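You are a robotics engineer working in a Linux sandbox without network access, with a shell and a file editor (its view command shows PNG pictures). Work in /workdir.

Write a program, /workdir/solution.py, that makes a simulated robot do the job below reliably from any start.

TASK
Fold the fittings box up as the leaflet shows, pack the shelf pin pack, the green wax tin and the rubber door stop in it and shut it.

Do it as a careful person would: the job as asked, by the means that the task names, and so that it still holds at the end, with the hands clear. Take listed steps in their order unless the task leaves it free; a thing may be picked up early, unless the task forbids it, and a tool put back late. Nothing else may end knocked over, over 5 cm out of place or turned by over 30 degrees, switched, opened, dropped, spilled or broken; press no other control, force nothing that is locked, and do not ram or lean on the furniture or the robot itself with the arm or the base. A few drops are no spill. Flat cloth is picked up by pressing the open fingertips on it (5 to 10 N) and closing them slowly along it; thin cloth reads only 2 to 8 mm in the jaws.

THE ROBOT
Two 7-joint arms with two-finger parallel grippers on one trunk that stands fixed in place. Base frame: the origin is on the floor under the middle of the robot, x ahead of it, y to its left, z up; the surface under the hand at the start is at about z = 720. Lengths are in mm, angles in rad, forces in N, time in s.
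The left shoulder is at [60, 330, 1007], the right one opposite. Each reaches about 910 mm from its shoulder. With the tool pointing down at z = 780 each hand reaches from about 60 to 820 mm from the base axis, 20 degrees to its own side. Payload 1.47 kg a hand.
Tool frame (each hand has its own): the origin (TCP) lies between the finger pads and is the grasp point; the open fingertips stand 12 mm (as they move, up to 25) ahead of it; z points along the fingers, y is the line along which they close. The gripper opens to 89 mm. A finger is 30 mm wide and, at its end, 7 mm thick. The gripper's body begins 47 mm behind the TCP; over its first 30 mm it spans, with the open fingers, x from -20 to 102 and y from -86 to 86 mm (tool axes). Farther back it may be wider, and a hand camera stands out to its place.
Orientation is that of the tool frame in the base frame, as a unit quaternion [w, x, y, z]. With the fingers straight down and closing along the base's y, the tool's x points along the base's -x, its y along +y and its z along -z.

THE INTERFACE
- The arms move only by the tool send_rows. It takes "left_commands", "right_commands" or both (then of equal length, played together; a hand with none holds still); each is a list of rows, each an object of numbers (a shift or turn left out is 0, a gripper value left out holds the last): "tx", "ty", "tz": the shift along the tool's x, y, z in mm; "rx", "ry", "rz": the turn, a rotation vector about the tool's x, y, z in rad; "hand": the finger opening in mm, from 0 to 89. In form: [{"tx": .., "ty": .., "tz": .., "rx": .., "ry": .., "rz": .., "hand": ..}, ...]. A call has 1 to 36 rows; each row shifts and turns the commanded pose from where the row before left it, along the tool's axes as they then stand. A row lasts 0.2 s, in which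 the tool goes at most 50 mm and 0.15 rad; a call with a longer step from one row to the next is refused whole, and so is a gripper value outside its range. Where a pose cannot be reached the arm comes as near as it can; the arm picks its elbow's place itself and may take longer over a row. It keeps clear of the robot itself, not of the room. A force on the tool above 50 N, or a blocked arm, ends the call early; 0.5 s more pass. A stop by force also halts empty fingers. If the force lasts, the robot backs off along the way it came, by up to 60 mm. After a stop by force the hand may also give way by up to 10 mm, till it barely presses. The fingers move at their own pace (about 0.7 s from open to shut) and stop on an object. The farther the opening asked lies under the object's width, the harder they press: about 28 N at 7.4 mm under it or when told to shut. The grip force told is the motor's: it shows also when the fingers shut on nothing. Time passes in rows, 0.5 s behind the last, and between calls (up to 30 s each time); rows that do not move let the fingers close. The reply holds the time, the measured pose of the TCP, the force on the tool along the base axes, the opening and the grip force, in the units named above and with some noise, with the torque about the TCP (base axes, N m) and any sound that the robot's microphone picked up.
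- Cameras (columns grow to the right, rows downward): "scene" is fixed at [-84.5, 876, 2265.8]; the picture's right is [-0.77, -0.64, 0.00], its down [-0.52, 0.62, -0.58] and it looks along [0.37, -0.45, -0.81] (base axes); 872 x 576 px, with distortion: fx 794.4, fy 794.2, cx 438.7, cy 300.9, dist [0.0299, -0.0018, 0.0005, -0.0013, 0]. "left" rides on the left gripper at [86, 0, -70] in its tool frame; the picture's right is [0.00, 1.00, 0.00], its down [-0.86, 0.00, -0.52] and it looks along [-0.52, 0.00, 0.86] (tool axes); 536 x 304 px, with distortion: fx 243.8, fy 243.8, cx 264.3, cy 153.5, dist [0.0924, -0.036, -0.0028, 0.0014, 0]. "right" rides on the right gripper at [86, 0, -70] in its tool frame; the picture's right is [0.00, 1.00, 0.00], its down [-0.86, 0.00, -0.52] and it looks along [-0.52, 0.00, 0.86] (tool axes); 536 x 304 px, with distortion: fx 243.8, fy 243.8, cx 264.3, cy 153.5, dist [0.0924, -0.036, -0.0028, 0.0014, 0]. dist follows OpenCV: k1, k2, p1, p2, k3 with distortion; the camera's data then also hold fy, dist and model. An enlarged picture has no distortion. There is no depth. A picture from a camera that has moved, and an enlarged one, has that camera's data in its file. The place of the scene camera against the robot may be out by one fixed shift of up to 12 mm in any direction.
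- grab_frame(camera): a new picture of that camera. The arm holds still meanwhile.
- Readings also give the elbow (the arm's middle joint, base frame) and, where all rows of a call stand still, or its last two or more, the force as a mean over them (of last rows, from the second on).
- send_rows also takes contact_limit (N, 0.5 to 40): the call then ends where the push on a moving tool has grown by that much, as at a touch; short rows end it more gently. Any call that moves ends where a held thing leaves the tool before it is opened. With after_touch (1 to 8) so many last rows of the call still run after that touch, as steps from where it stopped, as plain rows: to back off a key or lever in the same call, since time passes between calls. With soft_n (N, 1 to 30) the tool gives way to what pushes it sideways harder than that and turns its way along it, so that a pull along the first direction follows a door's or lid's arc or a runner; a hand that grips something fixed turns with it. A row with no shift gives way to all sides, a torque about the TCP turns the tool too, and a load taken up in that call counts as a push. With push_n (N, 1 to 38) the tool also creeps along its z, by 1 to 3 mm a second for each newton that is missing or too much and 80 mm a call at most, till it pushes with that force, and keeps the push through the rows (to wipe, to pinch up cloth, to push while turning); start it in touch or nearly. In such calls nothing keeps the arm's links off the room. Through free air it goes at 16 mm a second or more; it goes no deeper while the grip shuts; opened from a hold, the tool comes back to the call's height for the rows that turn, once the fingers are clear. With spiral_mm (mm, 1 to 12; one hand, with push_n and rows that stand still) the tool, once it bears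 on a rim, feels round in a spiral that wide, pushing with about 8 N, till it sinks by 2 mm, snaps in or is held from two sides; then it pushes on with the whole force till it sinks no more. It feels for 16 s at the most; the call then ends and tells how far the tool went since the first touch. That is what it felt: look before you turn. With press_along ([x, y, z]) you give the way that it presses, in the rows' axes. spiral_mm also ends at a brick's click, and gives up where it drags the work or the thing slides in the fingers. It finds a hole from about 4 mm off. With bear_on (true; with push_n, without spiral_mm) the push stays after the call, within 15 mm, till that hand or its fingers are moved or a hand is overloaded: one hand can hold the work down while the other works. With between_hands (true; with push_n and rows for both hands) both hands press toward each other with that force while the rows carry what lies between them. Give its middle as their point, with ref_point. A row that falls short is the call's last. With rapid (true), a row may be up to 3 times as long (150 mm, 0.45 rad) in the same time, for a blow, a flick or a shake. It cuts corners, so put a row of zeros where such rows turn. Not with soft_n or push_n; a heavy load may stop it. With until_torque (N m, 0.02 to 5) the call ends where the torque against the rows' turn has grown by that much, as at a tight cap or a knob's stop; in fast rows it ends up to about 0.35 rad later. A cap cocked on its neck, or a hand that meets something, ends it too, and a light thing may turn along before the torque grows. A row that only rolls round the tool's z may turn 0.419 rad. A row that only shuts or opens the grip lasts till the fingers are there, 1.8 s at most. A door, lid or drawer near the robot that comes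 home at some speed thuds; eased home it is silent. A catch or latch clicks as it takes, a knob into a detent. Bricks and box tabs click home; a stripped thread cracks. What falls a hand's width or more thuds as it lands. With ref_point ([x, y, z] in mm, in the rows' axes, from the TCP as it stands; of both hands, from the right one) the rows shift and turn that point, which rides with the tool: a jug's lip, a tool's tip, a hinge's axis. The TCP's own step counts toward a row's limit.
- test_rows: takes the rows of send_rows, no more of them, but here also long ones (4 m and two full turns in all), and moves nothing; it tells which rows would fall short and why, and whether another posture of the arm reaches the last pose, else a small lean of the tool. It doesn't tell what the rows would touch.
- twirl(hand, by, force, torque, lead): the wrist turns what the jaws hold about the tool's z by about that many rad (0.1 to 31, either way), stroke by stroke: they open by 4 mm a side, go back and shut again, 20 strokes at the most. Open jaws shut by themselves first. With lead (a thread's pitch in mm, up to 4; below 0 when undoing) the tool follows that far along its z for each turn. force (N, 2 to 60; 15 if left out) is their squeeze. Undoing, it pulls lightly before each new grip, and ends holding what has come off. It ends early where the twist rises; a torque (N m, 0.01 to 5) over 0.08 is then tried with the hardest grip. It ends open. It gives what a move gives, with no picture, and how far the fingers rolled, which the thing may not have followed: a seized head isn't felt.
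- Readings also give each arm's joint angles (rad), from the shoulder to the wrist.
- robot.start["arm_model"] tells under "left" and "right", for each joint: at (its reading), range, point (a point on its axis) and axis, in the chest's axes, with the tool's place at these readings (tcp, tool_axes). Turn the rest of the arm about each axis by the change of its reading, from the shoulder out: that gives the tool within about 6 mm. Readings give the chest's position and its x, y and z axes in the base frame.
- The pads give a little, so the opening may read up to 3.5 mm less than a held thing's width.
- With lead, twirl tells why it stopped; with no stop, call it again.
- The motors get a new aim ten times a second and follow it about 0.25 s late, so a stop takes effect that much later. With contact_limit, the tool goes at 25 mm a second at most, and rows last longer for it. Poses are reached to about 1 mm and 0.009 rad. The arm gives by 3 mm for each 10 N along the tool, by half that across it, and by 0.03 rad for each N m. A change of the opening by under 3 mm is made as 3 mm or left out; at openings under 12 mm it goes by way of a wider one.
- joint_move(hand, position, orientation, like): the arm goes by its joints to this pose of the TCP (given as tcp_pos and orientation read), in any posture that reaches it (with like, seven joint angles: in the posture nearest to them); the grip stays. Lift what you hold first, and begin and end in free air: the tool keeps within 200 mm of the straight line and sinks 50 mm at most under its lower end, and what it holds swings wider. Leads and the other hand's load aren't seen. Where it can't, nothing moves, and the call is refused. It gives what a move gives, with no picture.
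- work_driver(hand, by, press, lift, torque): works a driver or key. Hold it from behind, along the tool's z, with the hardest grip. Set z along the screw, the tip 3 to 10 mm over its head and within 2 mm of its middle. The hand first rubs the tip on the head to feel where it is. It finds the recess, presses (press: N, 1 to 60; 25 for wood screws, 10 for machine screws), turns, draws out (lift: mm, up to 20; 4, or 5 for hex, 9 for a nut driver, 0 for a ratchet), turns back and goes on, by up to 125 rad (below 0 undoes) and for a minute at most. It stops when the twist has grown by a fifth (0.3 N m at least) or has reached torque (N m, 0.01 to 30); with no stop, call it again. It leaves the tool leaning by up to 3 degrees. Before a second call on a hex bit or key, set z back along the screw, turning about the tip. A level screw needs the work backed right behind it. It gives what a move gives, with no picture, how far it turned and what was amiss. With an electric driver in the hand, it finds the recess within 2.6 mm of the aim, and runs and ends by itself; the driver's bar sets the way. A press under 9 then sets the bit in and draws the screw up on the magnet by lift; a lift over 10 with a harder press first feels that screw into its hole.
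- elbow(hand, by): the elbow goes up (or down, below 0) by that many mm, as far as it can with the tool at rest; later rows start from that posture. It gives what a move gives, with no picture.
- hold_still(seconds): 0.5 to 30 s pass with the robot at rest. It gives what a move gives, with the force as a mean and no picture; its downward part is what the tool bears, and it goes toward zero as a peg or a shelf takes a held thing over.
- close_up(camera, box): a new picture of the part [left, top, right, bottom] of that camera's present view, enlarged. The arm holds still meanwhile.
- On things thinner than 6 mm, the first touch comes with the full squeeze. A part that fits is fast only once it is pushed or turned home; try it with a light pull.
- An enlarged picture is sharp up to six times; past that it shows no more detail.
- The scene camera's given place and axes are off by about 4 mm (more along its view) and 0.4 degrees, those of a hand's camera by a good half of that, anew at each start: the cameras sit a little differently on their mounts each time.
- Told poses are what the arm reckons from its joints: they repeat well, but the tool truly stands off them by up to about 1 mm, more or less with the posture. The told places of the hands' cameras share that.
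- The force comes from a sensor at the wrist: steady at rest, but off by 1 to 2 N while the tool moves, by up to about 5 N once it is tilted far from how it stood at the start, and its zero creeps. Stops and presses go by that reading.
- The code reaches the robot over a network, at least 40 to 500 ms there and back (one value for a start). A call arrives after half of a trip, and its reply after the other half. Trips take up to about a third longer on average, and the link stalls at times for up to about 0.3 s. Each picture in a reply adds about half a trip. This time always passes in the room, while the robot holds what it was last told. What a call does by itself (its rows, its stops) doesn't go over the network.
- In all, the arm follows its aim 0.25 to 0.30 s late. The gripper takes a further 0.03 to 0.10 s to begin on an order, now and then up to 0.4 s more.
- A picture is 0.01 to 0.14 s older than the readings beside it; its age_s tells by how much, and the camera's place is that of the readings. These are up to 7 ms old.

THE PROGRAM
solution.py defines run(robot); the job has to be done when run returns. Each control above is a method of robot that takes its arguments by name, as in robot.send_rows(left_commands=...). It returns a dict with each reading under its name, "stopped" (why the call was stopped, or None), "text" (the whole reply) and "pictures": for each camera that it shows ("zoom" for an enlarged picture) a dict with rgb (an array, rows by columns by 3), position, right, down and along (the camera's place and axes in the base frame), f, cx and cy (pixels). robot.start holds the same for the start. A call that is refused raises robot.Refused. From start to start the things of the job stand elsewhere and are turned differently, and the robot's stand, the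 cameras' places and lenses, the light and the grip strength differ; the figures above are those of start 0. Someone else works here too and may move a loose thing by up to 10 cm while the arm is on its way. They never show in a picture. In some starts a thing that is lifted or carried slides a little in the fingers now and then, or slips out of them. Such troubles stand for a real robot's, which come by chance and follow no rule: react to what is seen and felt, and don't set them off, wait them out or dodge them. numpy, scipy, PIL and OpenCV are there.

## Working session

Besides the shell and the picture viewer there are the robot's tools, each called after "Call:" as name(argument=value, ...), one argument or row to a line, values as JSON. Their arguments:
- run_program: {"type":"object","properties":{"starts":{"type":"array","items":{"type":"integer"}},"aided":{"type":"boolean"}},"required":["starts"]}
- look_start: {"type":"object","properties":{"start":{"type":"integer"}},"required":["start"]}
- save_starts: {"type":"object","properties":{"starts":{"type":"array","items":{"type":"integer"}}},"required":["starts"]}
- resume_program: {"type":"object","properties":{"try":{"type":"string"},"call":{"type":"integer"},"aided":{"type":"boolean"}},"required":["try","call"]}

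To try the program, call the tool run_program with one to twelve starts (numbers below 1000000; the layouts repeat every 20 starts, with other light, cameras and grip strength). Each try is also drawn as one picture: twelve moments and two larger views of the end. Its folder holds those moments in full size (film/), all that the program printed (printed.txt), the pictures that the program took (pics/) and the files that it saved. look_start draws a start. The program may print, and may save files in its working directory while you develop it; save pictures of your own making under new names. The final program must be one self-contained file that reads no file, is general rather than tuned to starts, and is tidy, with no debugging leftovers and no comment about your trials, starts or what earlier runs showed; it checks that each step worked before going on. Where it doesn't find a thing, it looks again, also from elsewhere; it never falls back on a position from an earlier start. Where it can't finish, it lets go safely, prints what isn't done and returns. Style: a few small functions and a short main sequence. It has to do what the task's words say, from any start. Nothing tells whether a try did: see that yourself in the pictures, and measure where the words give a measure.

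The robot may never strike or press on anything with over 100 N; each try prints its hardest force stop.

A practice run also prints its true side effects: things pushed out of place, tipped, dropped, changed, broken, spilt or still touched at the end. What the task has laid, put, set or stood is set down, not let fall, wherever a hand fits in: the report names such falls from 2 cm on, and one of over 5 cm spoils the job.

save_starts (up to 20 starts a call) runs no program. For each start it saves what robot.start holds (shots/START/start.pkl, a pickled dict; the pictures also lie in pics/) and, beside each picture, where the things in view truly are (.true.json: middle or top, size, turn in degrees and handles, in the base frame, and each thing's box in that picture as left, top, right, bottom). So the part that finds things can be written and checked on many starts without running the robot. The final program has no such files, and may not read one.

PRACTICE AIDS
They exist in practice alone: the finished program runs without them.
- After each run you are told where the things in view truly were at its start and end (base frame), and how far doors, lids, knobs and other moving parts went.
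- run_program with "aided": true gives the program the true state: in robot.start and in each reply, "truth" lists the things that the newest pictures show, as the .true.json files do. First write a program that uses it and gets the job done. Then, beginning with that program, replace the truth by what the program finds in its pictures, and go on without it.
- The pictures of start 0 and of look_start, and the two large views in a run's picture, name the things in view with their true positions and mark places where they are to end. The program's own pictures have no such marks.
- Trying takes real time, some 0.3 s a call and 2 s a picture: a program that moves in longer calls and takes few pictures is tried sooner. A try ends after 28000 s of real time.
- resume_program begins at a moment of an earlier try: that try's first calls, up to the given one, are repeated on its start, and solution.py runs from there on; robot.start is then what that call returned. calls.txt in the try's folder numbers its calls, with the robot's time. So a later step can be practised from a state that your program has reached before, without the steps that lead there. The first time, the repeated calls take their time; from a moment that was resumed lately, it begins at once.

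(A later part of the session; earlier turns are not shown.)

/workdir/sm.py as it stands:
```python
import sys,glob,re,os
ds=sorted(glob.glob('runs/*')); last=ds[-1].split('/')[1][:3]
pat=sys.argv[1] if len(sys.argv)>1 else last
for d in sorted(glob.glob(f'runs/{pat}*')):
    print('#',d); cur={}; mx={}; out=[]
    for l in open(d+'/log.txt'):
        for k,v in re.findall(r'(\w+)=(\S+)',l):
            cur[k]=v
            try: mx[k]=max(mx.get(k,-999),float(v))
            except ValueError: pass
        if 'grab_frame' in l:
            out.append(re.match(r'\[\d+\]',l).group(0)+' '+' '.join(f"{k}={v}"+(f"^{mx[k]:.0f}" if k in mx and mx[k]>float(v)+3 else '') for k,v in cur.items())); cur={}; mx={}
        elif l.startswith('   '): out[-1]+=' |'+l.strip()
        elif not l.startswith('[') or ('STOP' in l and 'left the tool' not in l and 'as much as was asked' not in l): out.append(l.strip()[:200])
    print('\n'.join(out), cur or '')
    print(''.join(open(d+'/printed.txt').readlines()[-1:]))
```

Call:
run_program(
  starts=[2,6,9,18,12,15],
  aided=true,
)

```text
start 2: the program ran to its end; ended at 1243 s after 552 calls; force stops 1, the hardest at 50 N; side effects: none; picture: runs/074_start2/film.png
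truly, at the start (base frame, mm): fittings box middle [546.0, -156.0, 722.0], turned -138.0 degrees; shelf pin pack middle [526.0, 167.0, 733.0], turned -94.0 degrees; fittings box inside top [547.0, -157.0, 723.0], turned -138.0 degrees; green wax tin middle [596.0, 117.0, 732.0], turned 168.0 degrees; rubber door stop middle [706.0, 105.0, 735.0], turned 51.0 degrees; fittings box right side middle [454.0, -239.0, 722.0], turned to -0.0 degrees (shut 90.0, open 0.0); fittings box right back ear middle [520.0, -312.0, 722.0], turned to 0.0 degrees (shut 90.0, open 0.0); fittings box right front ear middle [386.0, -163.0, 722.0], turned to -0.0 degrees (shut 90.0, open 0.0); fittings box back wall middle [612.0, -230.0, 722.0], turned to -0.1 degrees (shut 90.0, open 0.0); watch cushion middle [433.0, 320.0, 737.0], turned -90.0 degrees; fittings box front wall middle [480.0, -82.0, 722.0], turned to -0.0 degrees (shut 90.0, open 0.0); fittings box wall top middle [463.0, -63.0, 722.0], turned to 0.0 degrees (shut 90.0, open 0.0); watch cushion middle [513.0, 320.0, 737.0], turned -90.0 degrees; fittings box right lid wing middle [592.0, -378.0, 721.0], turned to 0.0 degrees (shut 90.0, open 0.0); fittings box inner wall middle [446.0, -44.0, 722.0], turned to 0.0 degrees (shut 90.0, open 0.0); fittings box lid middle [675.0, -300.0, 721.0], turned to 0.1 degrees (shut 90.0, open 0.0)
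truly, at the end (base frame, mm): fittings box middle [533.0, -15.0, 721.0], turned -180.0 degrees; shelf pin pack middle [575.0, -15.0, 736.0], turned -90.0 degrees; fittings box inside top [533.0, -17.0, 723.0], turned -180.0 degrees; green wax tin middle [492.0, 12.0, 735.0], turned 174.0 degrees; rubber door stop middle [491.0, -45.0, 738.0], turned 25.0 degrees; fittings box wall top middle [533.0, 59.0, 766.0], turned to 91.6 degrees (shut 90.0, open 0.0); fittings box front wall middle [533.0, 62.0, 744.0], turned to 89.4 degrees (shut 90.0, open 0.0); fittings box inner wall middle [533.0, 55.0, 744.0], turned to 87.5 degrees (shut 90.0, open 0.0); fittings box left front ear middle [605.0, 58.0, 744.0], turned to 89.6 degrees (shut 90.0, open 0.0); fittings box right side middle [432.0, -15.0, 744.0], turned to 91.1 degrees (shut 90.0, open 0.0); fittings box right lid wing middle [436.0, -20.0, 747.0], turned to 90.3 degrees (shut 90.0, open 0.0); fittings box lid middle [533.0, -22.0, 765.0], turned to 94.2 degrees (shut 90.0, open 0.0); short divider middle [565.0, 420.0, 753.0], turned 0.0 degrees; short divider middle [565.0, 450.0, 753.0], turned 0.0 degrees; fittings box left side middle [634.0, -15.0, 744.0], turned to 90.5 degrees (shut 90.0, open 0.0); long divider middle [565.0, 480.0, 753.0], turned 0.0 degrees
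truly, parts that move: fittings box right side turns from 90 (shut) to 0 (open) degrees: -0 at the start, -0 to 160.8 on the way, 91.1 at the end; fittings box right back ear turns from 90 (shut) to 0 (open) degrees: 0 at the start, -78.8 to 169.7 on the way, 89.4 at the end; fittings box right front ear turns from 90 (shut) to 0 (open) degrees: -0 at the start, -78.9 to 167.6 on the way, 89.6 at the end; fittings box back wall turns from 90 (shut) to 0 (open) degrees: -0.1 at the start, -0.1 to 90.6 on the way, 87.3 at the end; fittings box front wall turns from 90 (shut) to 0 (open) degrees: -0 at the start, -0.3 to 91.1 on the way, 89.4 at the end; fittings box wall top turns from 90 (shut) to 0 (open) degrees: 0 at the start, -0.2 to 99.1 on the way, 91.6 at the end; fittings box right lid wing turns from 90 (shut) to 0 (open) degrees: 0 at the start, 0 to 172 on the way, 90.3 at the end; fittings box inner wall turns from 90 (shut) to 0 (open) degrees: 0 at the start, 0 to 108.3 on the way, 87.5 at the end

start 6: the program ran to its end; ended at 1303 s after 508 calls; force stops 0; side effects: none; picture: runs/074_start6/film.png
truly, at the start (base frame, mm): fittings box middle [570.0, -200.0, 722.0], turned 138.0 degrees; shelf pin pack middle [466.0, 224.0, 733.0], turned -94.0 degrees; fittings box inside top [569.0, -201.0, 723.0], turned 138.0 degrees; green wax tin middle [495.0, 107.0, 732.0], turned -157.0 degrees; rubber door stop middle [605.0, 175.0, 735.0], turned 129.0 degrees; fittings box left side middle [663.0, -283.0, 722.0], turned to -0.0 degrees (shut 90.0, open 0.0); fittings box front wall middle [636.0, -126.0, 722.0], turned to -0.0 degrees (shut 90.0, open 0.0); fittings box back wall middle [504.0, -274.0, 722.0], turned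 to -0.1 degrees (shut 90.0, open 0.0); fittings box wall top middle [654.0, -107.0, 722.0], turned to 0.0 degrees (shut 90.0, open 0.0); fittings box left front ear middle [731.0, -207.0, 722.0], turned to -0.0 degrees (shut 90.0, open 0.0); fittings box left back ear middle [597.0, -356.0, 722.0], turned to 0.0 degrees (shut 90.0, open 0.0); fittings box inner wall middle [671.0, -88.0, 722.0], turned to 0.0 degrees (shut 90.0, open 0.0); fittings box right side middle [478.0, -117.0, 722.0], turned to -0.0 degrees (shut 90.0, open 0.0); fittings box right front ear middle [546.0, -42.0, 722.0], turned to -0.0 degrees (shut 90.0, open 0.0); fittings box right back ear middle [412.0, -191.0, 722.0], turned to 0.0 degrees (shut 90.0, open 0.0); fittings box lid middle [442.0, -344.0, 721.0], turned to 0.1 degrees (shut 90.0, open 0.0)
truly, at the end (base frame, mm): fittings box middle [534.0, -19.0, 721.0], turned -180.0 degrees; fittings box inside top [534.0, -21.0, 723.0], turned -180.0 degrees; rubber door stop middle [493.0, -47.0, 738.0], turned 131.0 degrees; watch cushion middle [433.0, 320.0, 737.0], turned -90.0 degrees; fittings box wall top middle [534.0, 54.0, 766.0], turned to 90.7 degrees (shut 90.0, open 0.0); watch cushion middle [513.0, 320.0, 737.0], turned -90.0 degrees; fittings box front wall middle [534.0, 58.0, 744.0], turned to 89.4 degrees (shut 90.0, open 0.0); fittings box inner wall middle [534.0, 51.0, 744.0], turned to 88.4 degrees (shut 90.0, open 0.0); fittings box lid flap middle [534.0, 46.0, 746.0], turned to 86.0 degrees (shut 90.0, open 0.0); watch cushion middle [593.0, 320.0, 737.0], turned -90.0 degrees; short divider middle [565.0, 390.0, 753.0], turned 0.0 degrees; fittings box right side middle [433.0, -19.0, 744.0], turned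 to 90.6 degrees (shut 90.0, open 0.0); fittings box right lid wing middle [437.0, -24.0, 748.0], turned to 90.2 degrees (shut 90.0, open 0.0); fittings box lid middle [534.0, -26.0, 765.0], turned to 93.6 degrees (shut 90.0, open 0.0); short divider middle [565.0, 420.0, 753.0], turned 0.0 degrees; ring pad middle [673.0, 320.0, 735.0], turned -90.0 degrees
truly, parts that move: fittings box left side turns from 90 (shut) to 0 (open) degrees: -0 at the start, -0 to 161.1 on the way, 91.5 at the end; fittings box front wall turns from 90 (shut) to 0 (open) degrees: -0 at the start, -0.8 to 90.6 on the way, 89.4 at the end; fittings box back wall turns from 90 (shut) to 0 (open) degrees: -0.1 at the start, -0.2 to 90.6 on the way, 87.2 at the end; fittings box wall top turns from 90 (shut) to 0 (open) degrees: 0 at the start, -0.2 to 92.8 on the way, 90.7 at the end; fittings box left front ear turns from 90 (shut) to 0 (open) degrees: -0 at the start, -78.9 to 168 on the way, 89.6 at the end; fittings box left back ear turns from 90 (shut) to 0 (open) degrees: 0 at the start, -78.9 to 167.4 on the way, 89.5 at the end; fittings box inner wall turns from 90 (shut) to 0 (open) degrees: 0 at the start, 0 to 111.8 on the way, 88.4 at the end; fittings box right side turns from 90 (shut) to 0 (open) degrees: -0 at the start, -0 to 161.2 on the way, 90.6 at the end

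start 9: the program ran to its end; ended at 1314 s after 580 calls; force stops 2, the hardest at 61 N; side effects: none; picture: runs/074_start9/film.png
truly, at the start (base frame, mm): fittings box middle [549.0, -128.0, 722.0], turned -142.0 degrees; shelf pin pack middle [640.0, 123.0, 733.0], turned 145.0 degrees; fittings box inside top [550.0, -130.0, 723.0], turned -142.0 degrees; green wax tin middle [544.0, 151.0, 732.0], turned -22.0 degrees; rubber door stop middle [432.0, 158.0, 735.0], turned -147.0 degrees; fittings box right front ear middle [388.0, -124.0, 722.0], turned to -0.0 degrees (shut 90.0, open 0.0); fittings box right side middle [450.0, -204.0, 722.0], turned to -0.0 degrees (shut 90.0, open 0.0); fittings box front wall middle [488.0, -50.0, 722.0], turned to -0.0 degrees (shut 90.0, open 0.0); fittings box wall top middle [472.0, -29.0, 722.0], turned to 0.0 degrees (shut 90.0, open 0.0); fittings box inner wall middle [456.0, -9.0, 722.0], turned to 0.0 degrees (shut 90.0, open 0.0); fittings box right back ear middle [511.0, -282.0, 722.0], turned to 0.0 degrees (shut 90.0, open 0.0); watch cushion middle [433.0, 370.0, 737.0], turned -90.0 degrees; watch cushion middle [513.0, 370.0, 737.0], turned -90.0 degrees; fittings box back wall middle [609.0, -207.0, 722.0], turned to -0.1 degrees (shut 90.0, open 0.0); watch cushion middle [593.0, 370.0, 737.0], turned -90.0 degrees; fittings box left front ear middle [584.0, 28.0, 722.0], turned to -0.0 degrees (shut 90.0, open 0.0)
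truly, at the end (base frame, mm): fittings box middle [531.0, -15.0, 721.0], turned -180.0 degrees; fittings box inside top [531.0, -17.0, 723.0], turned -180.0 degrees; green wax tin middle [489.0, 14.0, 735.0], turned -16.0 degrees; rubber door stop middle [489.0, -44.0, 738.0], turned -151.0 degrees; fittings box wall top middle [531.0, 59.0, 766.0], turned to 91.2 degrees (shut 90.0, open 0.0); fittings box front wall middle [531.0, 62.0, 744.0], turned to 89.4 degrees (shut 90.0, open 0.0); fittings box inner wall middle [531.0, 55.0, 744.0], turned to 87.9 degrees (shut 90.0, open 0.0); fittings box lid flap middle [531.0, 50.0, 746.0], turned to 85.9 degrees (shut 90.0, open 0.0); fittings box right side middle [430.0, -15.0, 744.0], turned to 90.9 degrees (shut 90.0, open 0.0); fittings box right lid wing middle [434.0, -20.0, 748.0], turned to 89.5 degrees (shut 90.0, open 0.0); fittings box lid middle [532.0, -22.0, 765.0], turned to 93.6 degrees (shut 90.0, open 0.0); short divider middle [565.0, 440.0, 753.0], turned 0.0 degrees; fittings box left side middle [633.0, -14.0, 744.0], turned to 90.7 degrees (shut 90.0, open 0.0); ring pad middle [673.0, 370.0, 735.0], turned -90.0 degrees; short divider middle [565.0, 470.0, 753.0], turned 0.0 degrees; fittings box back wall middle [532.0, -93.0, 744.0], turned to 87.2 degrees (shut 90.0, open 0.0)
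truly, parts that move: fittings box right front ear turns from 90 (shut) to 0 (open) degrees: -0 at the start, -78.9 to 168.6 on the way, 89.6 at the end; fittings box right side turns from 90 (shut) to 0 (open) degrees: -0 at the start, -0 to 160.9 on the way, 90.9 at the end; fittings box front wall turns from 90 (shut) to 0 (open) degrees: -0 at the start, -0.7 to 90.5 on the way, 89.4 at the end; fittings box wall top turns from 90 (shut) to 0 (open) degrees: 0 at the start, -0.2 to 97.4 on the way, 91.2 at the end; fittings box inner wall turns from 90 (shut) to 0 (open) degrees: 0 at the start, 0 to 109.2 on the way, 87.9 at the end; fittings box right back ear turns from 90 (shut) to 0 (open) degrees: 0 at the start, -78.9 to 169.7 on the way, 89.4 at the end; fittings box back wall turns from 90 (shut) to 0 (open) degrees: -0.1 at the start, -0.2 to 90.6 on the way, 87.2 at the end; fittings box left front ear turns from 90 (shut) to 0 (open) degrees: -0 at the start, -78.9 to 167.4 on the way, 89.6 at the end

start 18: the program ran to its end; ended at 1189 s after 534 calls; force stops 0; side effects: none; picture: runs/074_start18/film.png
truly, at the start (base frame, mm): fittings box middle [608.0, -254.0, 722.0], turned -136.0 degrees; shelf pin pack middle [568.0, 54.0, 733.0], turned 164.0 degrees; fittings box inside top [609.0, -255.0, 723.0], turned -136.0 degrees; green wax tin middle [425.0, 180.0, 732.0], turned -28.0 degrees; rubber door stop middle [728.0, 185.0, 735.0], turned -152.0 degrees; watch cushion middle [513.0, 270.0, 737.0], turned -90.0 degrees; watch cushion middle [433.0, 270.0, 737.0], turned -90.0 degrees; short divider middle [565.0, 340.0, 753.0], turned 0.0 degrees; watch cushion middle [593.0, 270.0, 737.0], turned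 -90.0 degrees; short divider middle [565.0, 370.0, 753.0], turned 0.0 degrees; short divider middle [565.0, 400.0, 753.0], turned 0.0 degrees; long divider middle [565.0, 430.0, 753.0], turned 0.0 degrees; ring pad middle [673.0, 270.0, 735.0], turned -90.0 degrees; fittings box inner wall middle [503.0, -146.0, 722.0], turned to 0.0 degrees (shut 90.0, open 0.0); fittings box wall top middle [521.0, -164.0, 722.0], turned to 0.0 degrees (shut 90.0, open 0.0); fittings box right front ear middle [448.0, -267.0, 722.0], turned to -0.0 degrees (shut 90.0, open 0.0)
truly, at the end (base frame, mm): fittings box middle [535.0, -13.0, 721.0], turned -180.0 degrees; rubber door stop middle [491.0, -44.0, 738.0], turned 167.0 degrees; watch cushion middle [433.0, 270.0, 737.0], turned -90.0 degrees; watch cushion middle [513.0, 270.0, 737.0], turned -90.0 degrees; fittings box front wall middle [534.0, 64.0, 744.0], turned to 89.4 degrees (shut 90.0, open 0.0); watch cushion middle [593.0, 270.0, 737.0], turned -90.0 degrees; short divider middle [565.0, 340.0, 753.0], turned 0.0 degrees; short divider middle [565.0, 370.0, 753.0], turned 0.0 degrees; short divider middle [565.0, 400.0, 753.0], turned 0.0 degrees; ring pad middle [673.0, 270.0, 735.0], turned -90.0 degrees; long divider middle [565.0, 430.0, 753.0], turned 0.0 degrees; long divider middle [565.0, 460.0, 753.0], turned 0.0 degrees; fittings box left side middle [636.0, -12.0, 744.0], turned to 91.3 degrees (shut 90.0, open 0.0)
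truly, parts that move: fittings box inner wall turns from 90 (shut) to 0 (open) degrees: 0 at the start, 0 to 108.3 on the way, 87.1 at the end; fittings box wall top turns from 90 (shut) to 0 (open) degrees: 0 at the start, -0.2 to 98.3 on the way, 92 at the end; fittings box right front ear turns from 90 (shut) to 0 (open) degrees: -0 at the start, -78.9 to 170.2 on the way, 89.6 at the end; fittings box front wall turns from 90 (shut) to 0 (open) degrees: -0 at the start, -0.7 to 90.5 on the way, 89.4 at the end; fittings box right side turns from 90 (shut) to 0 (open) degrees: -0 at the start, -0 to 161 on the way, 90.9 at the end; fittings box right back ear turns from 90 (shut) to 0 (open) degrees: 0 at the start, -78.9 to 170.6 on the way, 89.4 at the end; fittings box right lid wing turns from 90 (shut) to 0 (open) degrees: 0 at the start, 0 to 172 on the way, 89.6 at the end; fittings box back wall turns from 90 (shut) to 0 (open) degrees: -0.1 at the start, -0.6 to 90.6 on the way, 87.2 at the end

start 12: the program ran to its end; ended at 1149 s after 518 calls; force stops 0; side effects: none; picture: runs/074_start12/film.png
truly, at the start (base frame, mm): fittings box middle [550.0, -233.0, 721.0], turned 177.0 degrees; shelf pin pack middle [697.0, 147.0, 733.0], turned -16.0 degrees; fittings box inside top [550.0, -235.0, 723.0], turned 177.0 degrees; green wax tin middle [442.0, 46.0, 732.0], turned -117.0 degrees; rubber door stop middle [620.0, 56.0, 735.0], turned 173.0 degrees; fittings box right side middle [426.0, -227.0, 721.0], turned to 0.0 degrees (shut 90.0, open 0.0); watch cushion middle [433.0, 220.0, 737.0], turned -90.0 degrees; fittings box right front ear middle [432.0, -125.0, 721.0], turned to -0.0 degrees (shut 90.0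, open 0.0); watch cushion middle [513.0, 220.0, 737.0], turned -90.0 degrees; fittings box right back ear middle [421.0, -325.0, 721.0], turned to 0.0 degrees (shut 90.0, open 0.0); fittings box front wall middle [555.0, -134.0, 721.0], turned to -0.0 degrees (shut 90.0, open 0.0); watch cushion middle [593.0, 220.0, 737.0], turned -90.0 degrees; fittings box wall top middle [557.0, -108.0, 721.0], turned to -0.0 degrees (shut 90.0, open 0.0); short divider middle [565.0, 290.0, 753.0], turned 0.0 degrees; fittings box inner wall middle [558.0, -83.0, 721.0], turned to 0.0 degrees (shut 90.0, open 0.0); fittings box back wall middle [545.0, -333.0, 721.0], turned to -0.0 degrees (shut 90.0, open 0.0)
truly, at the end (base frame, mm): fittings box middle [534.0, -12.0, 721.0], turned -180.0 degrees; shelf pin pack middle [575.0, -8.0, 736.0], turned -90.0 degrees; fittings box inside top [534.0, -14.0, 723.0], turned -180.0 degrees; green wax tin middle [491.0, 19.0, 735.0], turned -115.0 degrees; rubber door stop middle [492.0, -37.0, 738.0], turned 147.0 degrees; watch cushion middle [513.0, 220.0, 737.0], turned -90.0 degrees; short divider middle [565.0, 290.0, 753.0], turned 0.0 degrees; fittings box wall top middle [533.0, 61.0, 766.0], turned to 91.5 degrees (shut 90.0, open 0.0); short divider middle [565.0, 320.0, 753.0], turned 0.0 degrees; fittings box front wall middle [533.0, 65.0, 744.0], turned to 89.4 degrees (shut 90.0, open 0.0); fittings box inner wall middle [534.0, 57.0, 744.0], turned to 87.6 degrees (shut 90.0, open 0.0); short divider middle [565.0, 350.0, 753.0], turned 0.0 degrees; long divider middle [565.0, 380.0, 753.0], turned 0.0 degrees; ring pad middle [673.0, 220.0, 735.0], turned -90.0 degrees; long divider middle [565.0, 410.0, 753.0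], turned 0.0 degrees; fittings box left side middle [635.0, -12.0, 744.0], turned to 91.0 degrees (shut 90.0, open 0.0)
truly, parts that move: fittings box right side turns from 90 (shut) to 0 (open) degrees: 0 at the start, 0 to 161.4 on the way, 90.4 at the end; fittings box right front ear turns from 90 (shut) to 0 (open) degrees: -0 at the start, -78.9 to 170.2 on the way, 89.6 at the end; fittings box right back ear turns from 90 (shut) to 0 (open) degrees: 0 at the start, -78.9 to 170.8 on the way, 89.4 at the end; fittings box front wall turns from 90 (shut) to 0 (open) degrees: -0 at the start, -1.1 to 90.6 on the way, 89.4 at the end; fittings box wall top turns from 90 (shut) to 0 (open) degrees: -0 at the start, -0.2 to 97.5 on the way, 91.5 at the end; fittings box inner wall turns from 90 (shut) to 0 (open) degrees: 0 at the start, 0 to 109.5 on the way, 87.6 at the end; fittings box back wall turns from 90 (shut) to 0 (open) degrees: -0 at the start, -0.5 to 90.6 on the way, 87.3 at the end; fittings box right lid wing turns from 90 (shut) to 0 (open) degrees: 0 at the start, 0 to 172 on the way, 89.6 at the end

start 15: the program ran to its end; ended at 417 s after 188 calls; force stops 0; side effects: none; picture: runs/074_start15/film.png
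truly, at the start (base frame, mm): fittings box middle [592.0, -46.0, 722.0], turned -167.0 degrees; shelf pin pack middle [488.0, 175.0, 733.0], turned 3.0 degrees; fittings box inside top [593.0, -48.0, 723.0], turned -167.0 degrees; green wax tin middle [695.0, 179.0, 732.0], turned -108.0 degrees; rubber door stop middle [739.0, 300.0, 735.0], turned 87.0 degrees; fittings box back wall middle [615.0, -143.0, 722.0], turned to -0.1 degrees (shut 90.0, open 0.0); fittings box lid middle [637.0, -234.0, 721.0], turned to 0.1 degrees (shut 90.0, open 0.0); fittings box right back ear middle [494.0, -171.0, 722.0], turned to 0.0 degrees (shut 90.0, open 0.0); fittings box right lid wing middle [526.0, -263.0, 721.0], turned to 0.0 degrees (shut 90.0, open 0.0); fittings box right side middle [471.0, -75.0, 722.0], turned to -0.0 degrees (shut 90.0, open 0.0); fittings box left back ear middle [736.0, -114.0, 722.0], turned to 0.0 degrees (shut 90.0, open 0.0); fittings box lid flap middle [657.0, -321.0, 721.0], turned to -0.0 degrees (shut 90.0, open 0.0); fittings box left lid wing middle [748.0, -211.0, 721.0], turned to 0.0 degrees (shut 90.0, open 0.0); watch cushion middle [483.0, 420.0, 737.0], turned -90.0 degrees; fittings box left side middle [713.0, -18.0, 722.0], turned to -0.0 degrees (shut 90.0, open 0.0); watch cushion middle [563.0, 420.0, 737.0], turned -90.0 degrees
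truly, at the end (base frame, mm): fittings box middle [548.0, -161.0, 722.0], turned -175.0 degrees; shelf pin pack middle [488.0, 175.0, 733.0], turned 3.0 degrees; fittings box inside top [548.0, -162.0, 723.0], turned -175.0 degrees; green wax tin middle [695.0, 179.0, 732.0], turned -108.0 degrees; rubber door stop middle [739.0, 300.0, 735.0], turned 87.0 degrees; fittings box right lid wing middle [451.0, -366.0, 722.0], turned to 0.1 degrees (shut 90.0, open 0.0); fittings box lid flap middle [572.0, -442.0, 722.0], turned to 0.0 degrees (shut 90.0, open 0.0); fittings box right back ear middle [434.0, -262.0, 742.0], turned to -45.1 degrees (shut 90.0, open 0.0); fittings box lid middle [564.0, -353.0, 721.0], turned to -0.0 degrees (shut 90.0, open 0.0); fittings box back wall middle [557.0, -259.0, 722.0], turned to 0.0 degrees (shut 90.0, open 0.0); watch cushion middle [483.0, 420.0, 737.0], turned -90.0 degrees; fittings box right side middle [445.0, -169.0, 744.0], turned to 83.7 degrees (shut 90.0, open 0.0); fittings box inner wall middle [536.0, -11.0, 722.0], turned to 0.1 degrees (shut 90.0, open 0.0); fittings box left lid wing middle [678.0, -346.0, 722.0], turned to 0.0 degrees (shut 90.0, open 0.0); watch cushion middle [563.0, 420.0, 737.0], turned -90.0 degrees; fittings box wall top middle [538.0, -36.0, 722.0], turned to -0.1 degrees (shut 90.0, open 0.0)
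truly, parts that move: fittings box back wall turns from 90 (shut) to 0 (open) degrees: -0.1 at the start, -0.1 to -0 on the way, 0 at the end; fittings box lid turns from 90 (shut) to 0 (open) degrees: 0.1 at the start, 0 to 0.1 on the way, -0 at the end; fittings box right back ear turns from 90 (shut) to 0 (open) degrees: 0 at the start, -78.8 to 0 on the way, -45.1 at the end; fittings box right lid wing turns from 90 (shut) to 0 (open) degrees: 0 at the start, 0 to 0.1 on the way, 0.1 at the end; fittings box right side turns from 90 (shut) to 0 (open) degrees: -0 at the start, -0.1 to 162.3 on the way, 83.7 at the end; fittings box left back ear turns from 90 (shut) to 0 (open) degrees: 0 at the start, 0 to 0 on the way, 0 at the end; fittings box lid flap turns from 90 (shut) to 0 (open) degrees: -0 at the start, -0 to -0 on the way, 0 at the end; fittings box left lid wing turns from 90 (shut) to 0 (open) degrees: 0 at the start, 0 to 0.1 on the way, 0 at the end
```

```bash
cd /workdir && python3 sm.py 074_start15 | cut -c1-260; python3 sm.py 074_start2 | cut -c1-260;  python3 sm.py 074_start9 | cut -c1-260
```

```text
# runs/074_start15
[5] box=(592,-46,722,193,0) pack=(488,175,733,3,0) tin=(695,179,732,252,0) stop=(739,300,735,87,0) |fit 0.62 err [ 5.6 -2. ] 0.3
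[8]  |fit 0.80 err [ 5.4 -1.4] 0.4
[13]  |spot pack 0.88 err [4. 5.] 0 |spot tin 0.64 err [-1.  5.]
[16]  |spot pack 0.85 err [4. 5.] 0 |spot tin 0.81 err [3. 5.] |spot stop 0.73 err [-3. -4.]
[21]  |fit 0.79 err [ 5.4 -1.4] 0.3
[45] box=(544,-162,722,183,0) |fit 0.77 err [ 4.4 -0.4] 0.2
[48]  |fit 0.71 err [ 4.  -0.6] 0.1
[53]  |fit 0.71 err [-5.4 -1.6] 0.2
[84] box=(547,-161,721,184,0) Rside=83^160 Rback_ear=-35 Rfront_ear=-41 |fit 0.62 err [-0.6 -2. ] 0.3 near_side:51/83 near_front_ear:-24/-41 near_back_ear:-39/-35
[117] Rback_ear=-45 Rfront_ear=-45 Rside=84^162 |fit 0.64 err [ 0. -2.] 0.4 near_side:53/84 near_front_ear:-30/-45 near_back_ear:-48/-45
[150] Rback_ear=-45 Rfront_ear=-45 Rside=84^162 |fit 0.65 err [-0.6 -1.6] -0.4 near_side:53/84 near_front_ear:-25/-45 near_back_ear:-49/-45
[184] Rback_ear=-45 Rfront_ear=-45 Rside=84^162 box=(549,-161,721,185,0) |fit 0.66 err [ 0.4 -1.4] -0.2 near_side:54/84 near_front_ear:-29/-45 near_back_ear:-48/-45
The job is not finished: could not raise the near side. 

# runs/074_start2
[5] box=(546,-156,722,222,0) pack=(526,167,733,266,0) tin=(596,117,732,168,0) stop=(706,105,735,51,0) |fit 0.66 err [ 1. -1.] 0.1
[10]  |spot pack 0.89 err [0. 3.] 1 |spot tin 0.82 err [0. 3.]
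[13]  |spot pack 0.87 err [0. 1.] 1 |spot tin 0.84 err [0. 1.] |spot stop 0.85 err [-2.  3.]
[18]  |fit 0.75 err [ 2.  -1.4] -0.1
[40] box=(543,-183,722,192,0) |fit 0.91 err [ 2. -2.] -0.5
[62] box=(541,-180,722,183,0) |fit 0.91 err [ 1.6 -1.6] 0.3
[67]  |fit 0.91 err [-1.2  0.8] 0.4
[100] Rside=14^36 box=(546,-179,721,185,0) |fit 0.67 err [-0.4  0.4] -0.4 near_side:26/14 near_front_ear:-1/0 near_back_ear:8/0
[132] box=(548,-178,721,185,0) Rside=84^161 Rback_ear=-44 Rfront_ear=-44 |fit 0.84 err [0. 0.] 0.2 near_side:83/84 near_front_ear:-44/-44 near_back_ear:-43/-44
[166] Lside=83^161 Lback_ear=-44^-26 Lfront_ear=-44^-26 box=(547,-180,722,184,0) |fit 0.82 err [0.4 0.4] 0.3 far_side:84/83 far_front_ear:-44/-44 far_back_ear:-44/-44
[201] Rfront_ear=92^168 Rside=91 Rback_ear=89^170 |fit 0.83 err [0.6 0. ] 0.3 near_side:91/92 near_front_ear:90/92 near_back_ear:91/89
[236] Lfront_ear=89^168 Lside=91 Lback_ear=89^169 |fit 0.84 err [0.4 0.4] -0.6 far_side:92/91 far_front_ear:92/89 far_back_ear:88/89
felt [-0.  -0.3 -0.1] |>> heard: click, click
[303] front_wall=90 inner_wall=86^108 wall_top=92^99 Lfront_ear=90^101 Rfront_ear=90^101 box=(552,-180,722,185,0) |fit 0.75 err [0.6 0.4] -0.1 front_wall:90/89
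clicks 2
[314] inner_wall=88 wall_top=92 box=(529,-21,722,180,0) |fit 0.69 err [0.6 0.4] 0.3
[317]  |fit 0.78 err [0.  0.4] 0.2
[331] fold_flat_panel:340<action:999 L(-30,140,4.3) F(1,-2,4) R(147,207,0.1) F(0,-0,0)   STOP stopped in row 4 (right hand): the force on the tool passed its limit at 50 N (the readings are from after
Trying to raise the near wing: stopped in row 4 (right hand): the force on the tool passed its limit at 50 N (the readings are from after the stop); the commanded pose is now the measured one
[338]  |fit 0.70 err [-0.6  0.6] 0.2 near_wing:41/0
[371] Rlid_wing=93^172 box=(531,-20,722,181,0) |fit 0.78 err [-0.4  0.6] -0.5 near_wing:94/93
[404] Llid_wing=94^172 |fit 0.78 err [0.6 0. ] 0.0 far_wing:95/94
[432] lid_flap=55^107 |fit 0.67 err [0.4 0. ] 0.0 flap:51/55
[437]  |spot pack 0.90 err [0. 1.] 1
[440]  |spot pack 0.86 err [0. 1.] 1
[443]  |spot pack 0.81 err [0. 1.] 1
[455] pack=(574,-21,736,270,0) |fit 0.68 err [0.  0.6] -0.1 |spot pack 0.82 err [2. 1.] 0
[460]  |spot tin 0.83 err [0. 1.]
[463]  |spot tin 0.84 err [0. 1.]
[466]  |spot tin 0.78 err [0. 1.]
[478] tin=(491,6,735,174,0) |fit 0.65 err [0.  0.6] -0.1 |spot tin 0.76 err [-1.  0.]
[483] 
[486]  |spot stop 0.85 err [-2.  3.]
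[489]  |spot stop 0.87 err [0. 1.]
[501] stop=(491,-51,738,25,0) |fit 0.64 err [0.4 0. ] -0.1 |spot stop 0.79 err [-1. -1.]
[545] Rlid_wing=90 lid=94 stop=(491,-45,738,25,0) back_wall=87^91 Lback_ear=89 Rback_ear=89 box=(533,-15,721,180,0) pack=(575,-15,736,270,0) tin=(492,12,735,174,0) lid_flap=85^104 front_wall=89 |fit 0.58 err [-1.  0.] -0.1 back_wall:86/87 lid:90/94 flap:90/85
[550]  |fit 0.58 err [-1.4 -2.4] -0.3 back_wall:89/87 lid:90/94
The box is folded, packed and shut. 

# runs/074_start9
[5] box=(549,-128,722,218,0) pack=(640,123,733,145,0) tin=(544,151,732,338,0) stop=(432,158,735,213,0) |fit 0.67 err [-1.  3.] -0.3
[10]  |spot pack 0.82 err [ 0. -1.] -1 |spot tin 0.82 err [ 0. -1.] |spot stop 0.85 err [ 0. -2.]
[13]  |spot pack 0.89 err [-2. -1.] -1 |spot tin 0.84 err [-2. -1.] |spot stop 0.86 err [ 0. -2.]
[18]  |fit 0.76 err [-0.6  3. ] -0.3
[40] box=(536,-183,722,189,0) |fit 0.90 err [0.  2.6] 0.3
[62] box=(539,-180,722,183,0) |fit 0.85 err [-0.4  3.4] -0.2
[67]  |fit 0.85 err [-0.8 -1. ] -0.2
[82] fold_flat_panel:345<action:952 R(157,19,-0.1) F(0,0,0)   STOP stopped in row 4 (right hand): the force on the tool passed its limit at 61 N (the readings are from after the
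Trying to raise the near side: stopped in row 4 (right hand): the force on the tool passed its limit at 61 N (the readings are from after the stop); the commanded pose is now the measured one
[89]  |fit 0.71 err [-0.6  1. ] -0.2 near_side:-2/0 near_front_ear:-1/0 near_back_ear:-1/0
[122] Rside=15^38 box=(541,-179,721,183,0) |fit 0.70 err [-1.4  0.6] 0.4 near_side:25/15 near_front_ear:-0/0 near_back_ear:6/0
[137] fold_flat_panel:345<action:952 R(159,19,0.0) F(1,1,4)   STOP stopped in row 4 (right hand): the force on the tool passed its limit at 58 N (the readings are from after the
Trying to raise the near side: stopped in row 4 (right hand): the force on the tool passed its limit at 58 N (the readings are from after the stop); the commanded pose is now the measured one
[144]  |fit 0.71 err [-0.6  1.6] 0.4 near_side:24/15 near_front_ear:-0/0 near_back_ear:11/0
[175] box=(544,-179,721,184,0) Rside=84^161 Rback_ear=-44 Rfront_ear=-44 |fit 0.84 err [-1.  1.] 0.0 near_side:82/84 near_front_ear:-43/-44 near_back_ear:-44/-44
[208] Lside=84^161 box=(542,-180,721,183,0) Lback_ear=-44^-28 Lfront_ear=-44^-28 |fit 0.83 err [-1.  1.] 0.2 far_side:83/84 far_front_ear:-44/-44 far_back_ear:-43/-44
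[243] Rfront_ear=90^169 Rside=91 Rback_ear=89^170 |fit 0.83 err [-0.6  1. ] 0.0 near_side:90/91 near_front_ear:90/90 near_back_ear:90/89
[278] Lfront_ear=91^167 Lside=91 Lback_ear=90^170 |fit 0.84 err [0.4 1. ] -0.2 far_side:91/91 far_front_ear:91/91 far_back_ear:90/90
felt [-0.   1.7  0.7] |>> heard: click, click
[334] inner_wall=86^109 wall_top=93^97 front_wall=89 Lfront_ear=89 box=(544,-182,722,183,0) |fit 0.76 err [-1.  2.] -0.5 front_wall:90/89
clicks 2
[345] inner_wall=88 wall_top=91 box=(530,-20,722,180,0) |fit 0.69 err [0. 1.] -0.1
[348]  |fit 0.78 err [0.  1.6] -0.1
[380] Rlid_wing=93^172 box=(532,-19,722,181,0) |fit 0.77 err [0.6 1.4] 0.2 near_wing:92/93
[412] Llid_wing=93^172 |fit 0.77 err [-1.   0.6] -0.1 far_wing:93/93
[439] lid_flap=54^106 |fit 0.66 err [-1.   1.4] 0.1 flap:48/54
[444]  |spot pack 0.83 err [ 0. -1.] -1
[447]  |spot pack 0.89 err [ 0. -1.] -1
[450]  |spot pack 0.78 err [-2.  1.] -1
Trying to pack the shelf pin pack: the fingers missed the shelf pin pack
[460] pack=(668,192,733,146,0) |fit 0.67 err [-1.   1.6] 0.1 |spot pack 0.44 err [-2.  6.] -2
[465]  |spot pack 0.46 err [-4. -2.] -2
[468]  |spot pack 0.88 err [-2.  0.] -2
[471]  |spot pack 0.79 err [-4.  0.] 1
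[483] pack=(574,-20,736,90,0) |fit 0.67 err [-0.6  1. ] 0.1 |spot pack 0.66 err [2. 2.] 6
[488]  |spot tin 0.82 err [ 0. -1.]
[491]  |spot tin 0.82 err [-2. -1.]
[494]  |spot tin 0.77 err [0. 1.]
[506] tin=(489,9,735,343,0) |fit 0.64 err [-0.2  1. ] -0.1 |spot tin 0.76 err [-2.  3.]
[511]  |spot stop 0.85 err [ 0. -2.]
[514]  |spot stop 0.86 err [ 0. -2.]
[517]  |spot stop 0.88 err [-4. -2.]
[529] stop=(490,-48,738,209,0) |fit 0.63 err [-0.4  2. ] 0.1 |spot stop 0.75 err [0. 0.]
[573] Rlid_wing=90 lid=94 pack=(574,-16,736,90,0) stop=(489,-44,738,209,0) back_wall=87^91 Rback_ear=89 box=(531,-15,721,180,0) tin=(489,14,735,344,0) lid_flap=86^100 |fit 0.55 err [-1.   0.8] 0.1 back_wall:86/87 lid:90/94 flap:90/86
[578]  |fit 0.55 err [1.6 0.4] 0.1 back_wall:88/87 lid:89/94
The box is folded, packed and shut. 
```

```bash
cd /workdir && sed -n '/^\[7[0-9]\]\|^\[8[0-4]\]/p' runs/074_start9/log.txt | cut -c1-220; echo; sed -n '/^\[1[01][0-9]\]\|^\[13[0-9]\]/p' runs/074_start9/log.txt | cut -c1-220;  echo; sed -n '/^\[32[0-9]\]\|^\[33[0-3]\]/p' runs/074_start2/log.txt | cut -c1-220; sed -n '335,348p' solution.py; ls runs/074_start15/pics | head -40
```

```text
[70] travel:262<hold:281 L(-25,-56,114.4) F(1,-1,1)   
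[71] travel:263<hold:281 L(-24,-56,115.8) F(1,-1,1)   
[72] travel:265<hold:281 L(-24,-55,26.2) F(1,-0,1)   
[73] hold:282<action:950 L(-25,-56,13.1) F(1,-0,1)   
[74] hold:283<action:950 L(-24,-57,4.4) F(1,-2,13)   
[75] press:275<hold:284 L(-24,-56,4.2) F(1,-2,27)   
[76] press:275<hold:284 L(-24,-56,4.1) F(1,-2,30)   
[77] travel:262<fold_flat_panel:337 L(-24,-56,4.1) F(1,-2,29) R(161,19,127.5) F(-0,-0,-1) w88.7   
[78] travel:263<fold_flat_panel:337 L(-24,-56,4.1) F(1,-2,30) R(160,17,114.5) F(1,0,-1)   
[79] travel:265<fold_flat_panel:337 L(-24,-56,4.1) F(1,-2,30) R(160,17,19.1) F(0,-0,-1)   
[80] fold_flat_panel:338<action:952 L(-24,-56,4.1) F(1,-1,29) R(160,17,5.2) F(0,-0,-1)   
[81] fold_flat_panel:340<action:952 L(-24,-56,4.1) F(1,-1,29) R(161,19,0.1) F(2,1,8)   
[82] fold_flat_panel:345<action:952 R(157,19,-0.1) F(0,0,0)   STOP stopped in row 4 (right hand): the force on the tool passed its limit at 61 N (the readings are from after the
[83] release:289<let_go:754 L(-25,-56,147.5) F(-0,0,-0)   
[84] release:289<let_go:754 R(157,19,149.9) F(0,0,0)   

[100] travel:263<fold_flat_panel:337 L(-25,-56,4.2) F(0,0,29) R(160,19,114.9) F(0,0,-0)   
[101] travel:265<fold_flat_panel:337 L(-25,-56,4.2) F(1,0,29) R(160,18,19.1) F(0,0,-0)   
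[102] fold_flat_panel:338<action:952 L(-25,-56,4.2) F(1,0,29) R(160,18,4.8) F(-0,0,-0)   
[103] fold_flat_panel:340<action:952 L(-25,-56,4.2) F(0,1,29) R(160,19,0.0) F(3,1,7)   
[104] fold_flat_panel:345<action:952 L(-25,-56,4.2) F(0,0,29) R(153,19,0.0) F(5,1,6)   
[105] fold_flat_panel:346<action:952 L(-25,-56,4.3) F(-5,-1,30) R(152,19,-0.1) F(12,-0,3)   
[106] fold_flat_panel:352<action:952 L(-25,-56,4.3) F(-6,-1,30) R(152,19,0.0) F(14,1,5)   
[107] fold_flat_panel:352<action:952 L(-25,-56,4.3) F(-6,-1,30) R(152,19,0.1) F(16,1,7)   
[108] fold_flat_panel:355<action:952 L(-24,-56,4.3) F(-6,-1,29) R(141,19,28.0) F(16,4,7)  Rside=38 
[109] fold_flat_panel:356<action:952 L(-24,-55,4.1) F(-1,-1,29) R(72,20,7.3) F(0,-0,0)  Rside=15 box=(541,-179,721,183,0) 
[110] fold_flat_panel:361<action:952 L(-24,-55,4.1) F(-1,-0,28) R(75,21,2.5) F(1,0,13)   
[111] fold_flat_panel:361<action:952 L(-24,-55,4.1) F(-2,-0,28) R(75,21,2.4) F(3,1,25)   
[112] fold_flat_panel:362<action:952 L(-24,-55,4.1) F(-2,-0,28) R(75,21,2.4) F(3,1,25)   
[113] fold_flat_panel:366<action:952 L(-24,-55,4.1) F(-1,-0,29) R(136,20,65.7) F(0,0,0)   
[114] set_upright:379<action:953 L(-24,-55,4.1) F(-1,-1,29) R(105,20,15.4) F(0,0,0)   
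[115] set_upright:380<action:953 L(-24,-55,4.1) F(-1,-1,29) R(111,20,65.9) F(0,-0,0) w30.1   
[116] release:289<action:954 L(-24,-55,115.0) F(-0,-0,-0)   
[117] travel:262<stand_by:745 L(72,-383,199.8) F(0,0,-0)   
[118] travel:263<stand_by:745 L(72,-384,200.3) F(0,1,-0)   
[119] travel:261<look:738 R(110,21,114.8) F(0,0,0) w30.1   
[130] press:275<hold:284 L(-23,-56,4.2) F(0,-3,28)   
[131] press:275<hold:284 L(-23,-56,4.1) F(-0,-0,29)   
[132] travel:262<fold_flat_panel:337 L(-23,-56,4.1) F(0,-0,29) R(161,20,127.6) F(1,0,0) w88.4   
[133] travel:263<fold_flat_panel:337 L(-23,-56,4.1) F(-0,-0,29) R(161,19,115.1) F(1,0,0)   
[134] travel:265<fold_flat_panel:337 L(-23,-56,4.1) F(0,-0,29) R(161,19,18.8) F(1,0,0)   
[135] fold_flat_panel:338<action:952 L(-23,-56,4.1) F(0,-0,29) R(161,20,5.0) F(0,0,0)   
[136] fold_flat_panel:340<action:952 L(-23,-56,4.1) F(-0,0,29) R(161,20,-0.1) F(4,2,9)   
[137] fold_flat_panel:345<action:952 R(159,19,0.0) F(1,1,4)   STOP stopped in row 4 (right hand): the force on the tool passed its limit at 58 N (the readings are from after the
[138] release:289<let_go:754 L(-23,-56,147.8) F(-0,0,-0) R(158,19,0.0) F(1,1,4)   
[139] release:289<let_go:754 R(158,19,150.0) F(-0,0,0)   

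[320] travel:262<hold:281 L(-31,140,114.5) F(0,-0,-1) w27.5   
[321] travel:263<hold:281 L(-31,139,115.3) F(0,-0,-1)   
[322] travel:265<hold:281 L(-30,139,25.6) F(0,-0,-1)   
[323] hold:282<action:997 L(-30,139,12.4) F(0,-0,-1)   
[324] hold:283<action:997 L(-30,140,3.6) F(-0,-0,10)   
[325] press:275<hold:284 L(-30,140,3.1) F(2,-2,27)   
[326] press:275<hold:284 L(-30,140,3.1) F(1,-1,30)   
[327] travel:262<fold_flat_panel:337 L(-30,140,3.1) F(1,-1,30) R(147,205,127.5) F(-1,1,0) w88.8   
[328] travel:263<fold_flat_panel:337 L(-30,140,3.1) F(1,-1,30) R(146,206,114.6) F(-0,0,0)   
[329] travel:265<fold_flat_panel:337 L(-30,140,3.1) F(1,-2,30) R(146,206,18.7) F(-1,1,0)   
[330] fold_flat_panel:338<action:999 L(-30,140,3.1) F(1,-1,30) R(146,206,4.2) F(-1,1,0)   
[331] fold_flat_panel:340<action:999 L(-30,140,4.3) F(1,-2,4) R(147,207,0.1) F(0,-0,0)   STOP stopped in row 4 (right hand): the force on the tool passed its limit at 50 N (the readings are from after the
[332] release:289<let_go:754 L(-28,140,148.6) F(0,-0,-0)   
[333] release:289<let_go:754 R(149,206,150.4) F(0,-0,-0)   
                  -push * on_edge * c - lift * s, -push * on_edge * s + lift * c)

    travel(arms, hand, at(width + 7, 20))
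    arms.tare(hand, at(width + 7, 6))
    for z in (0, -2, -4):
        arms.go({hand: [at(width + 7, z, 0, -4)] * 3}, pace=4)
        if arms.force(hand)[2] > 2:
            break
    base = base.raised(arms.measured(hand).tip[2])
    held = arms.aim[holder]
    arms.go({hand: [at(width, 0, -3, -3)]}, pace=2)
    arms.go({hand: [at(width, 0, -push, -2)] * 3, holder: [arms.pushing(holder, held, outward * push * 0.5)]}, pace=2)
    for _ in range(3):
        lacking = push - outward @ arms.force(hand)
000_left.json
000_left.png
000_right.json
000_right.png
000_scene.json
000_scene.png
007_right.json
007_right.png
010_right.json
010_right.png
016_left.json
016_left.png
020_left.json
020_left.png
026_right.json
026_right.png
057_right.json
057_right.png
061_right.json
061_right.png
067_right.json
067_right.png
106_right.json
106_right.png
146_right.json
146_right.png
184_right.json
184_right.png
221_right.json
221_right.png
```

```bash
cd /workdir && ls runs/074_start9; sed -n '78,84p;135,138p' runs/074_start9/calls.txt | cut -c1-400; grep -c . runs/074_start9/calls.txt; grep -h "passed its limit" runs/*/log.txt | cut -c1-170 | tail -30
```

```text
calls.txt
film
film.png
log.txt
pics
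printed.txt
solution.py
truth_005.json
truth_010.json
truth_013.json
truth_018.json
truth_040.json
truth_062.json
truth_067.json
truth_089.json
truth_122.json
truth_144.json
truth_175.json
truth_208.json
truth_243.json
truth_278.json
truth_334.json
truth_345.json
truth_348.json
truth_380.json
truth_412.json
truth_439.json
truth_444.json
truth_447.json
truth_450.json
truth_460.json
truth_465.json
truth_468.json
truth_471.json
truth_483.json
truth_488.json
truth_491.json
truth_494.json
truth_506.json
truth_511.json
truth_514.json
truth_517.json
truth_529.json
truth_573.json
truth_578.json
78 175.1 s send_rows
79 180.0 s send_rows
80 181.5 s send_rows
81 183.0 s send_rows
82 184.5 s send_rows
83 187.6 s send_rows
84 190.8 s send_rows
135 310.8 s send_rows
136 312.3 s send_rows
137 313.8 s send_rows
138 316.9 s send_rows
580
STOP stopped in row 5 (right hand): the force on the tool passed its limit at 50 N (the readings are from after the stop); the commanded pose is now the measured one
STOP stopped in row 2 (right hand): the force on the tool passed its limit at 59 N (the readings are from after the stop); the commanded pose is now the measured one
STOP stopped in row 8 (right hand): the force on the tool passed its limit at 61 N (the readings are from after the stop); the commanded pose is now the measured one
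   >> stopped in row 8 (right hand): the force on the tool passed its limit at 61 N (the readings are from after the stop); the commanded pose is now the measured one
[100] fold_ear:389<ears:568 L(0,-153,5.0) F(1,-1,4) R(131,83,40.7) F(2,1,6)  Rback_ear=-43 Rside=82 box=(544,-168,722,180,0) STOP stopped in row 5 (right hand): the force
[241] roll_front:441<fold_front:881 L(0,-45,34.4) F(0,1,3) w27.9 R(0,36,4.4) F(1,1,3)  front_wall=71 Lfront_ear=100 Lside=92 Rfront_ear=89 Rside=92 wall_top=54 STOP stopp
fold the front: stopped in row 12 (left hand): the force on the tool passed its limit at 52 N (the readings are from after the stop) (hand on the other arm); the commande
[284] roll_front:443<fold_front:881 L(7,-38,6.8) F(1,-1,4) w29.1 R(1,44,4.7) F(-0,2,2)  front_wall=90 inner_wall=108 wall_top=70 box=(551,-194,722,176,0) STOP stopped in 
fold the front: stopped in row 2 (right hand): the force on the tool passed its limit at 50 N (the readings are from after the stop); the commanded pose is now the measur
[221] roll_front:436<fold_front:881 L(2,-83,45.9) F(-0,-3,2) R(-0,34,4.6) F(1,2,5)  back_wall=0 front_wall=91 inner_wall=54 Lfront_ear=105 Rfront_ear=105 wall_top=39 box=
fold the front: stopped in row 18 (left hand): the force on the tool passed its limit at 51 N (the readings are from after the stop); the commanded pose is now the measur
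[250] roll_front:436<fold_front:881 L(1,-102,45.1) F(2,-2,3) R(1,16,4.7) F(1,1,3)  back_wall=0 front_wall=67 inner_wall=57 Lfront_ear=98 Rfront_ear=98 wall_top=39 box=(56
fold the front: stopped in row 8 (right hand): the force on the tool passed its limit at 50 N (the readings are from after the stop); the commanded pose is now the measur
[278] roll_front:435<fold_front:881 L(2,-76,63.0) F(-0,-2,-1) R(-0,51,8.9) F(2,3,4)  front_wall=91 Lfront_ear=104 Rfront_ear=104 box=(579,-265,739,174,13) STOP stopped in
fold the front: stopped in row 5 (left hand): the force on the tool passed its limit at 50 N (the readings are from after the stop); the commanded pose is now the measure
[233] travel:263<hold:279 R(74,-81,97.9) F(1,1,5) w3.6   STOP stopped in row 3 (right hand): the force on the tool passed its limit at 50 N (the readings are from after t
Trying to roll the front wall: stopped in row 3 (right hand): the force on the tool passed its limit at 50 N (the readings are from after the stop); the commanded pose is
[258] travel:263<hold:279 L(-23,-83,25.4) F(-0,-0,3) w6.4 R(74,-88,94.8) F(6,3,13)  front_wall=78 inner_wall=1 wall_top=23 box=(553,-181,722,184,0) STOP stopped in row 3 
Trying to roll the front wall: stopped in row 3 (right hand): the force on the tool passed its limit at 58 N (the readings are from after the stop); the commanded pose is
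[301] travel:263<hold:279 R(75,-88,95.8) F(6,1,10)  front_wall=80 inner_wall=1 wall_top=18 box=(563,-200,722,184,0) STOP stopped in row 3 (right hand): the force on the t
Trying to roll the front wall: stopped in row 3 (right hand): the force on the tool passed its limit at 63 N (the readings are from after the stop); the commanded pose is
[349] press_tabs_home:475<action:955 L(-21,-75,25.6) F(-1,0,1) w48.0 R(74,-76,49.9) F(1,-1,4)  inner_wall=52 wall_top=68 box=(566,-214,728,185,3) STOP stopped in row 4 (r
Trying to roll the front wall: stopped in row 4 (right hand): the force on the tool passed its limit at 55 N (the readings are from after the stop); the commanded pose is
[331] fold_flat_panel:340<action:999 L(-30,140,4.3) F(1,-2,4) R(147,207,0.1) F(0,-0,0)   STOP stopped in row 4 (right hand): the force on the tool passed its limit at 50 
Trying to raise the near wing: stopped in row 4 (right hand): the force on the tool passed its limit at 50 N (the readings are from after the stop); the commanded pose is
[82] fold_flat_panel:345<action:952 R(157,19,-0.1) F(0,0,0)   STOP stopped in row 4 (right hand): the force on the tool passed its limit at 61 N (the readings are from af
Trying to raise the near side: stopped in row 4 (right hand): the force on the tool passed its limit at 61 N (the readings are from after the stop); the commanded pose is
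[137] fold_flat_panel:345<action:952 R(159,19,0.0) F(1,1,4)   STOP stopped in row 4 (right hand): the force on the tool passed its limit at 58 N (the readings are from af
Trying to raise the near side: stopped in row 4 (right hand): the force on the tool passed its limit at 58 N (the readings are from after the stop); the commanded pose is
```

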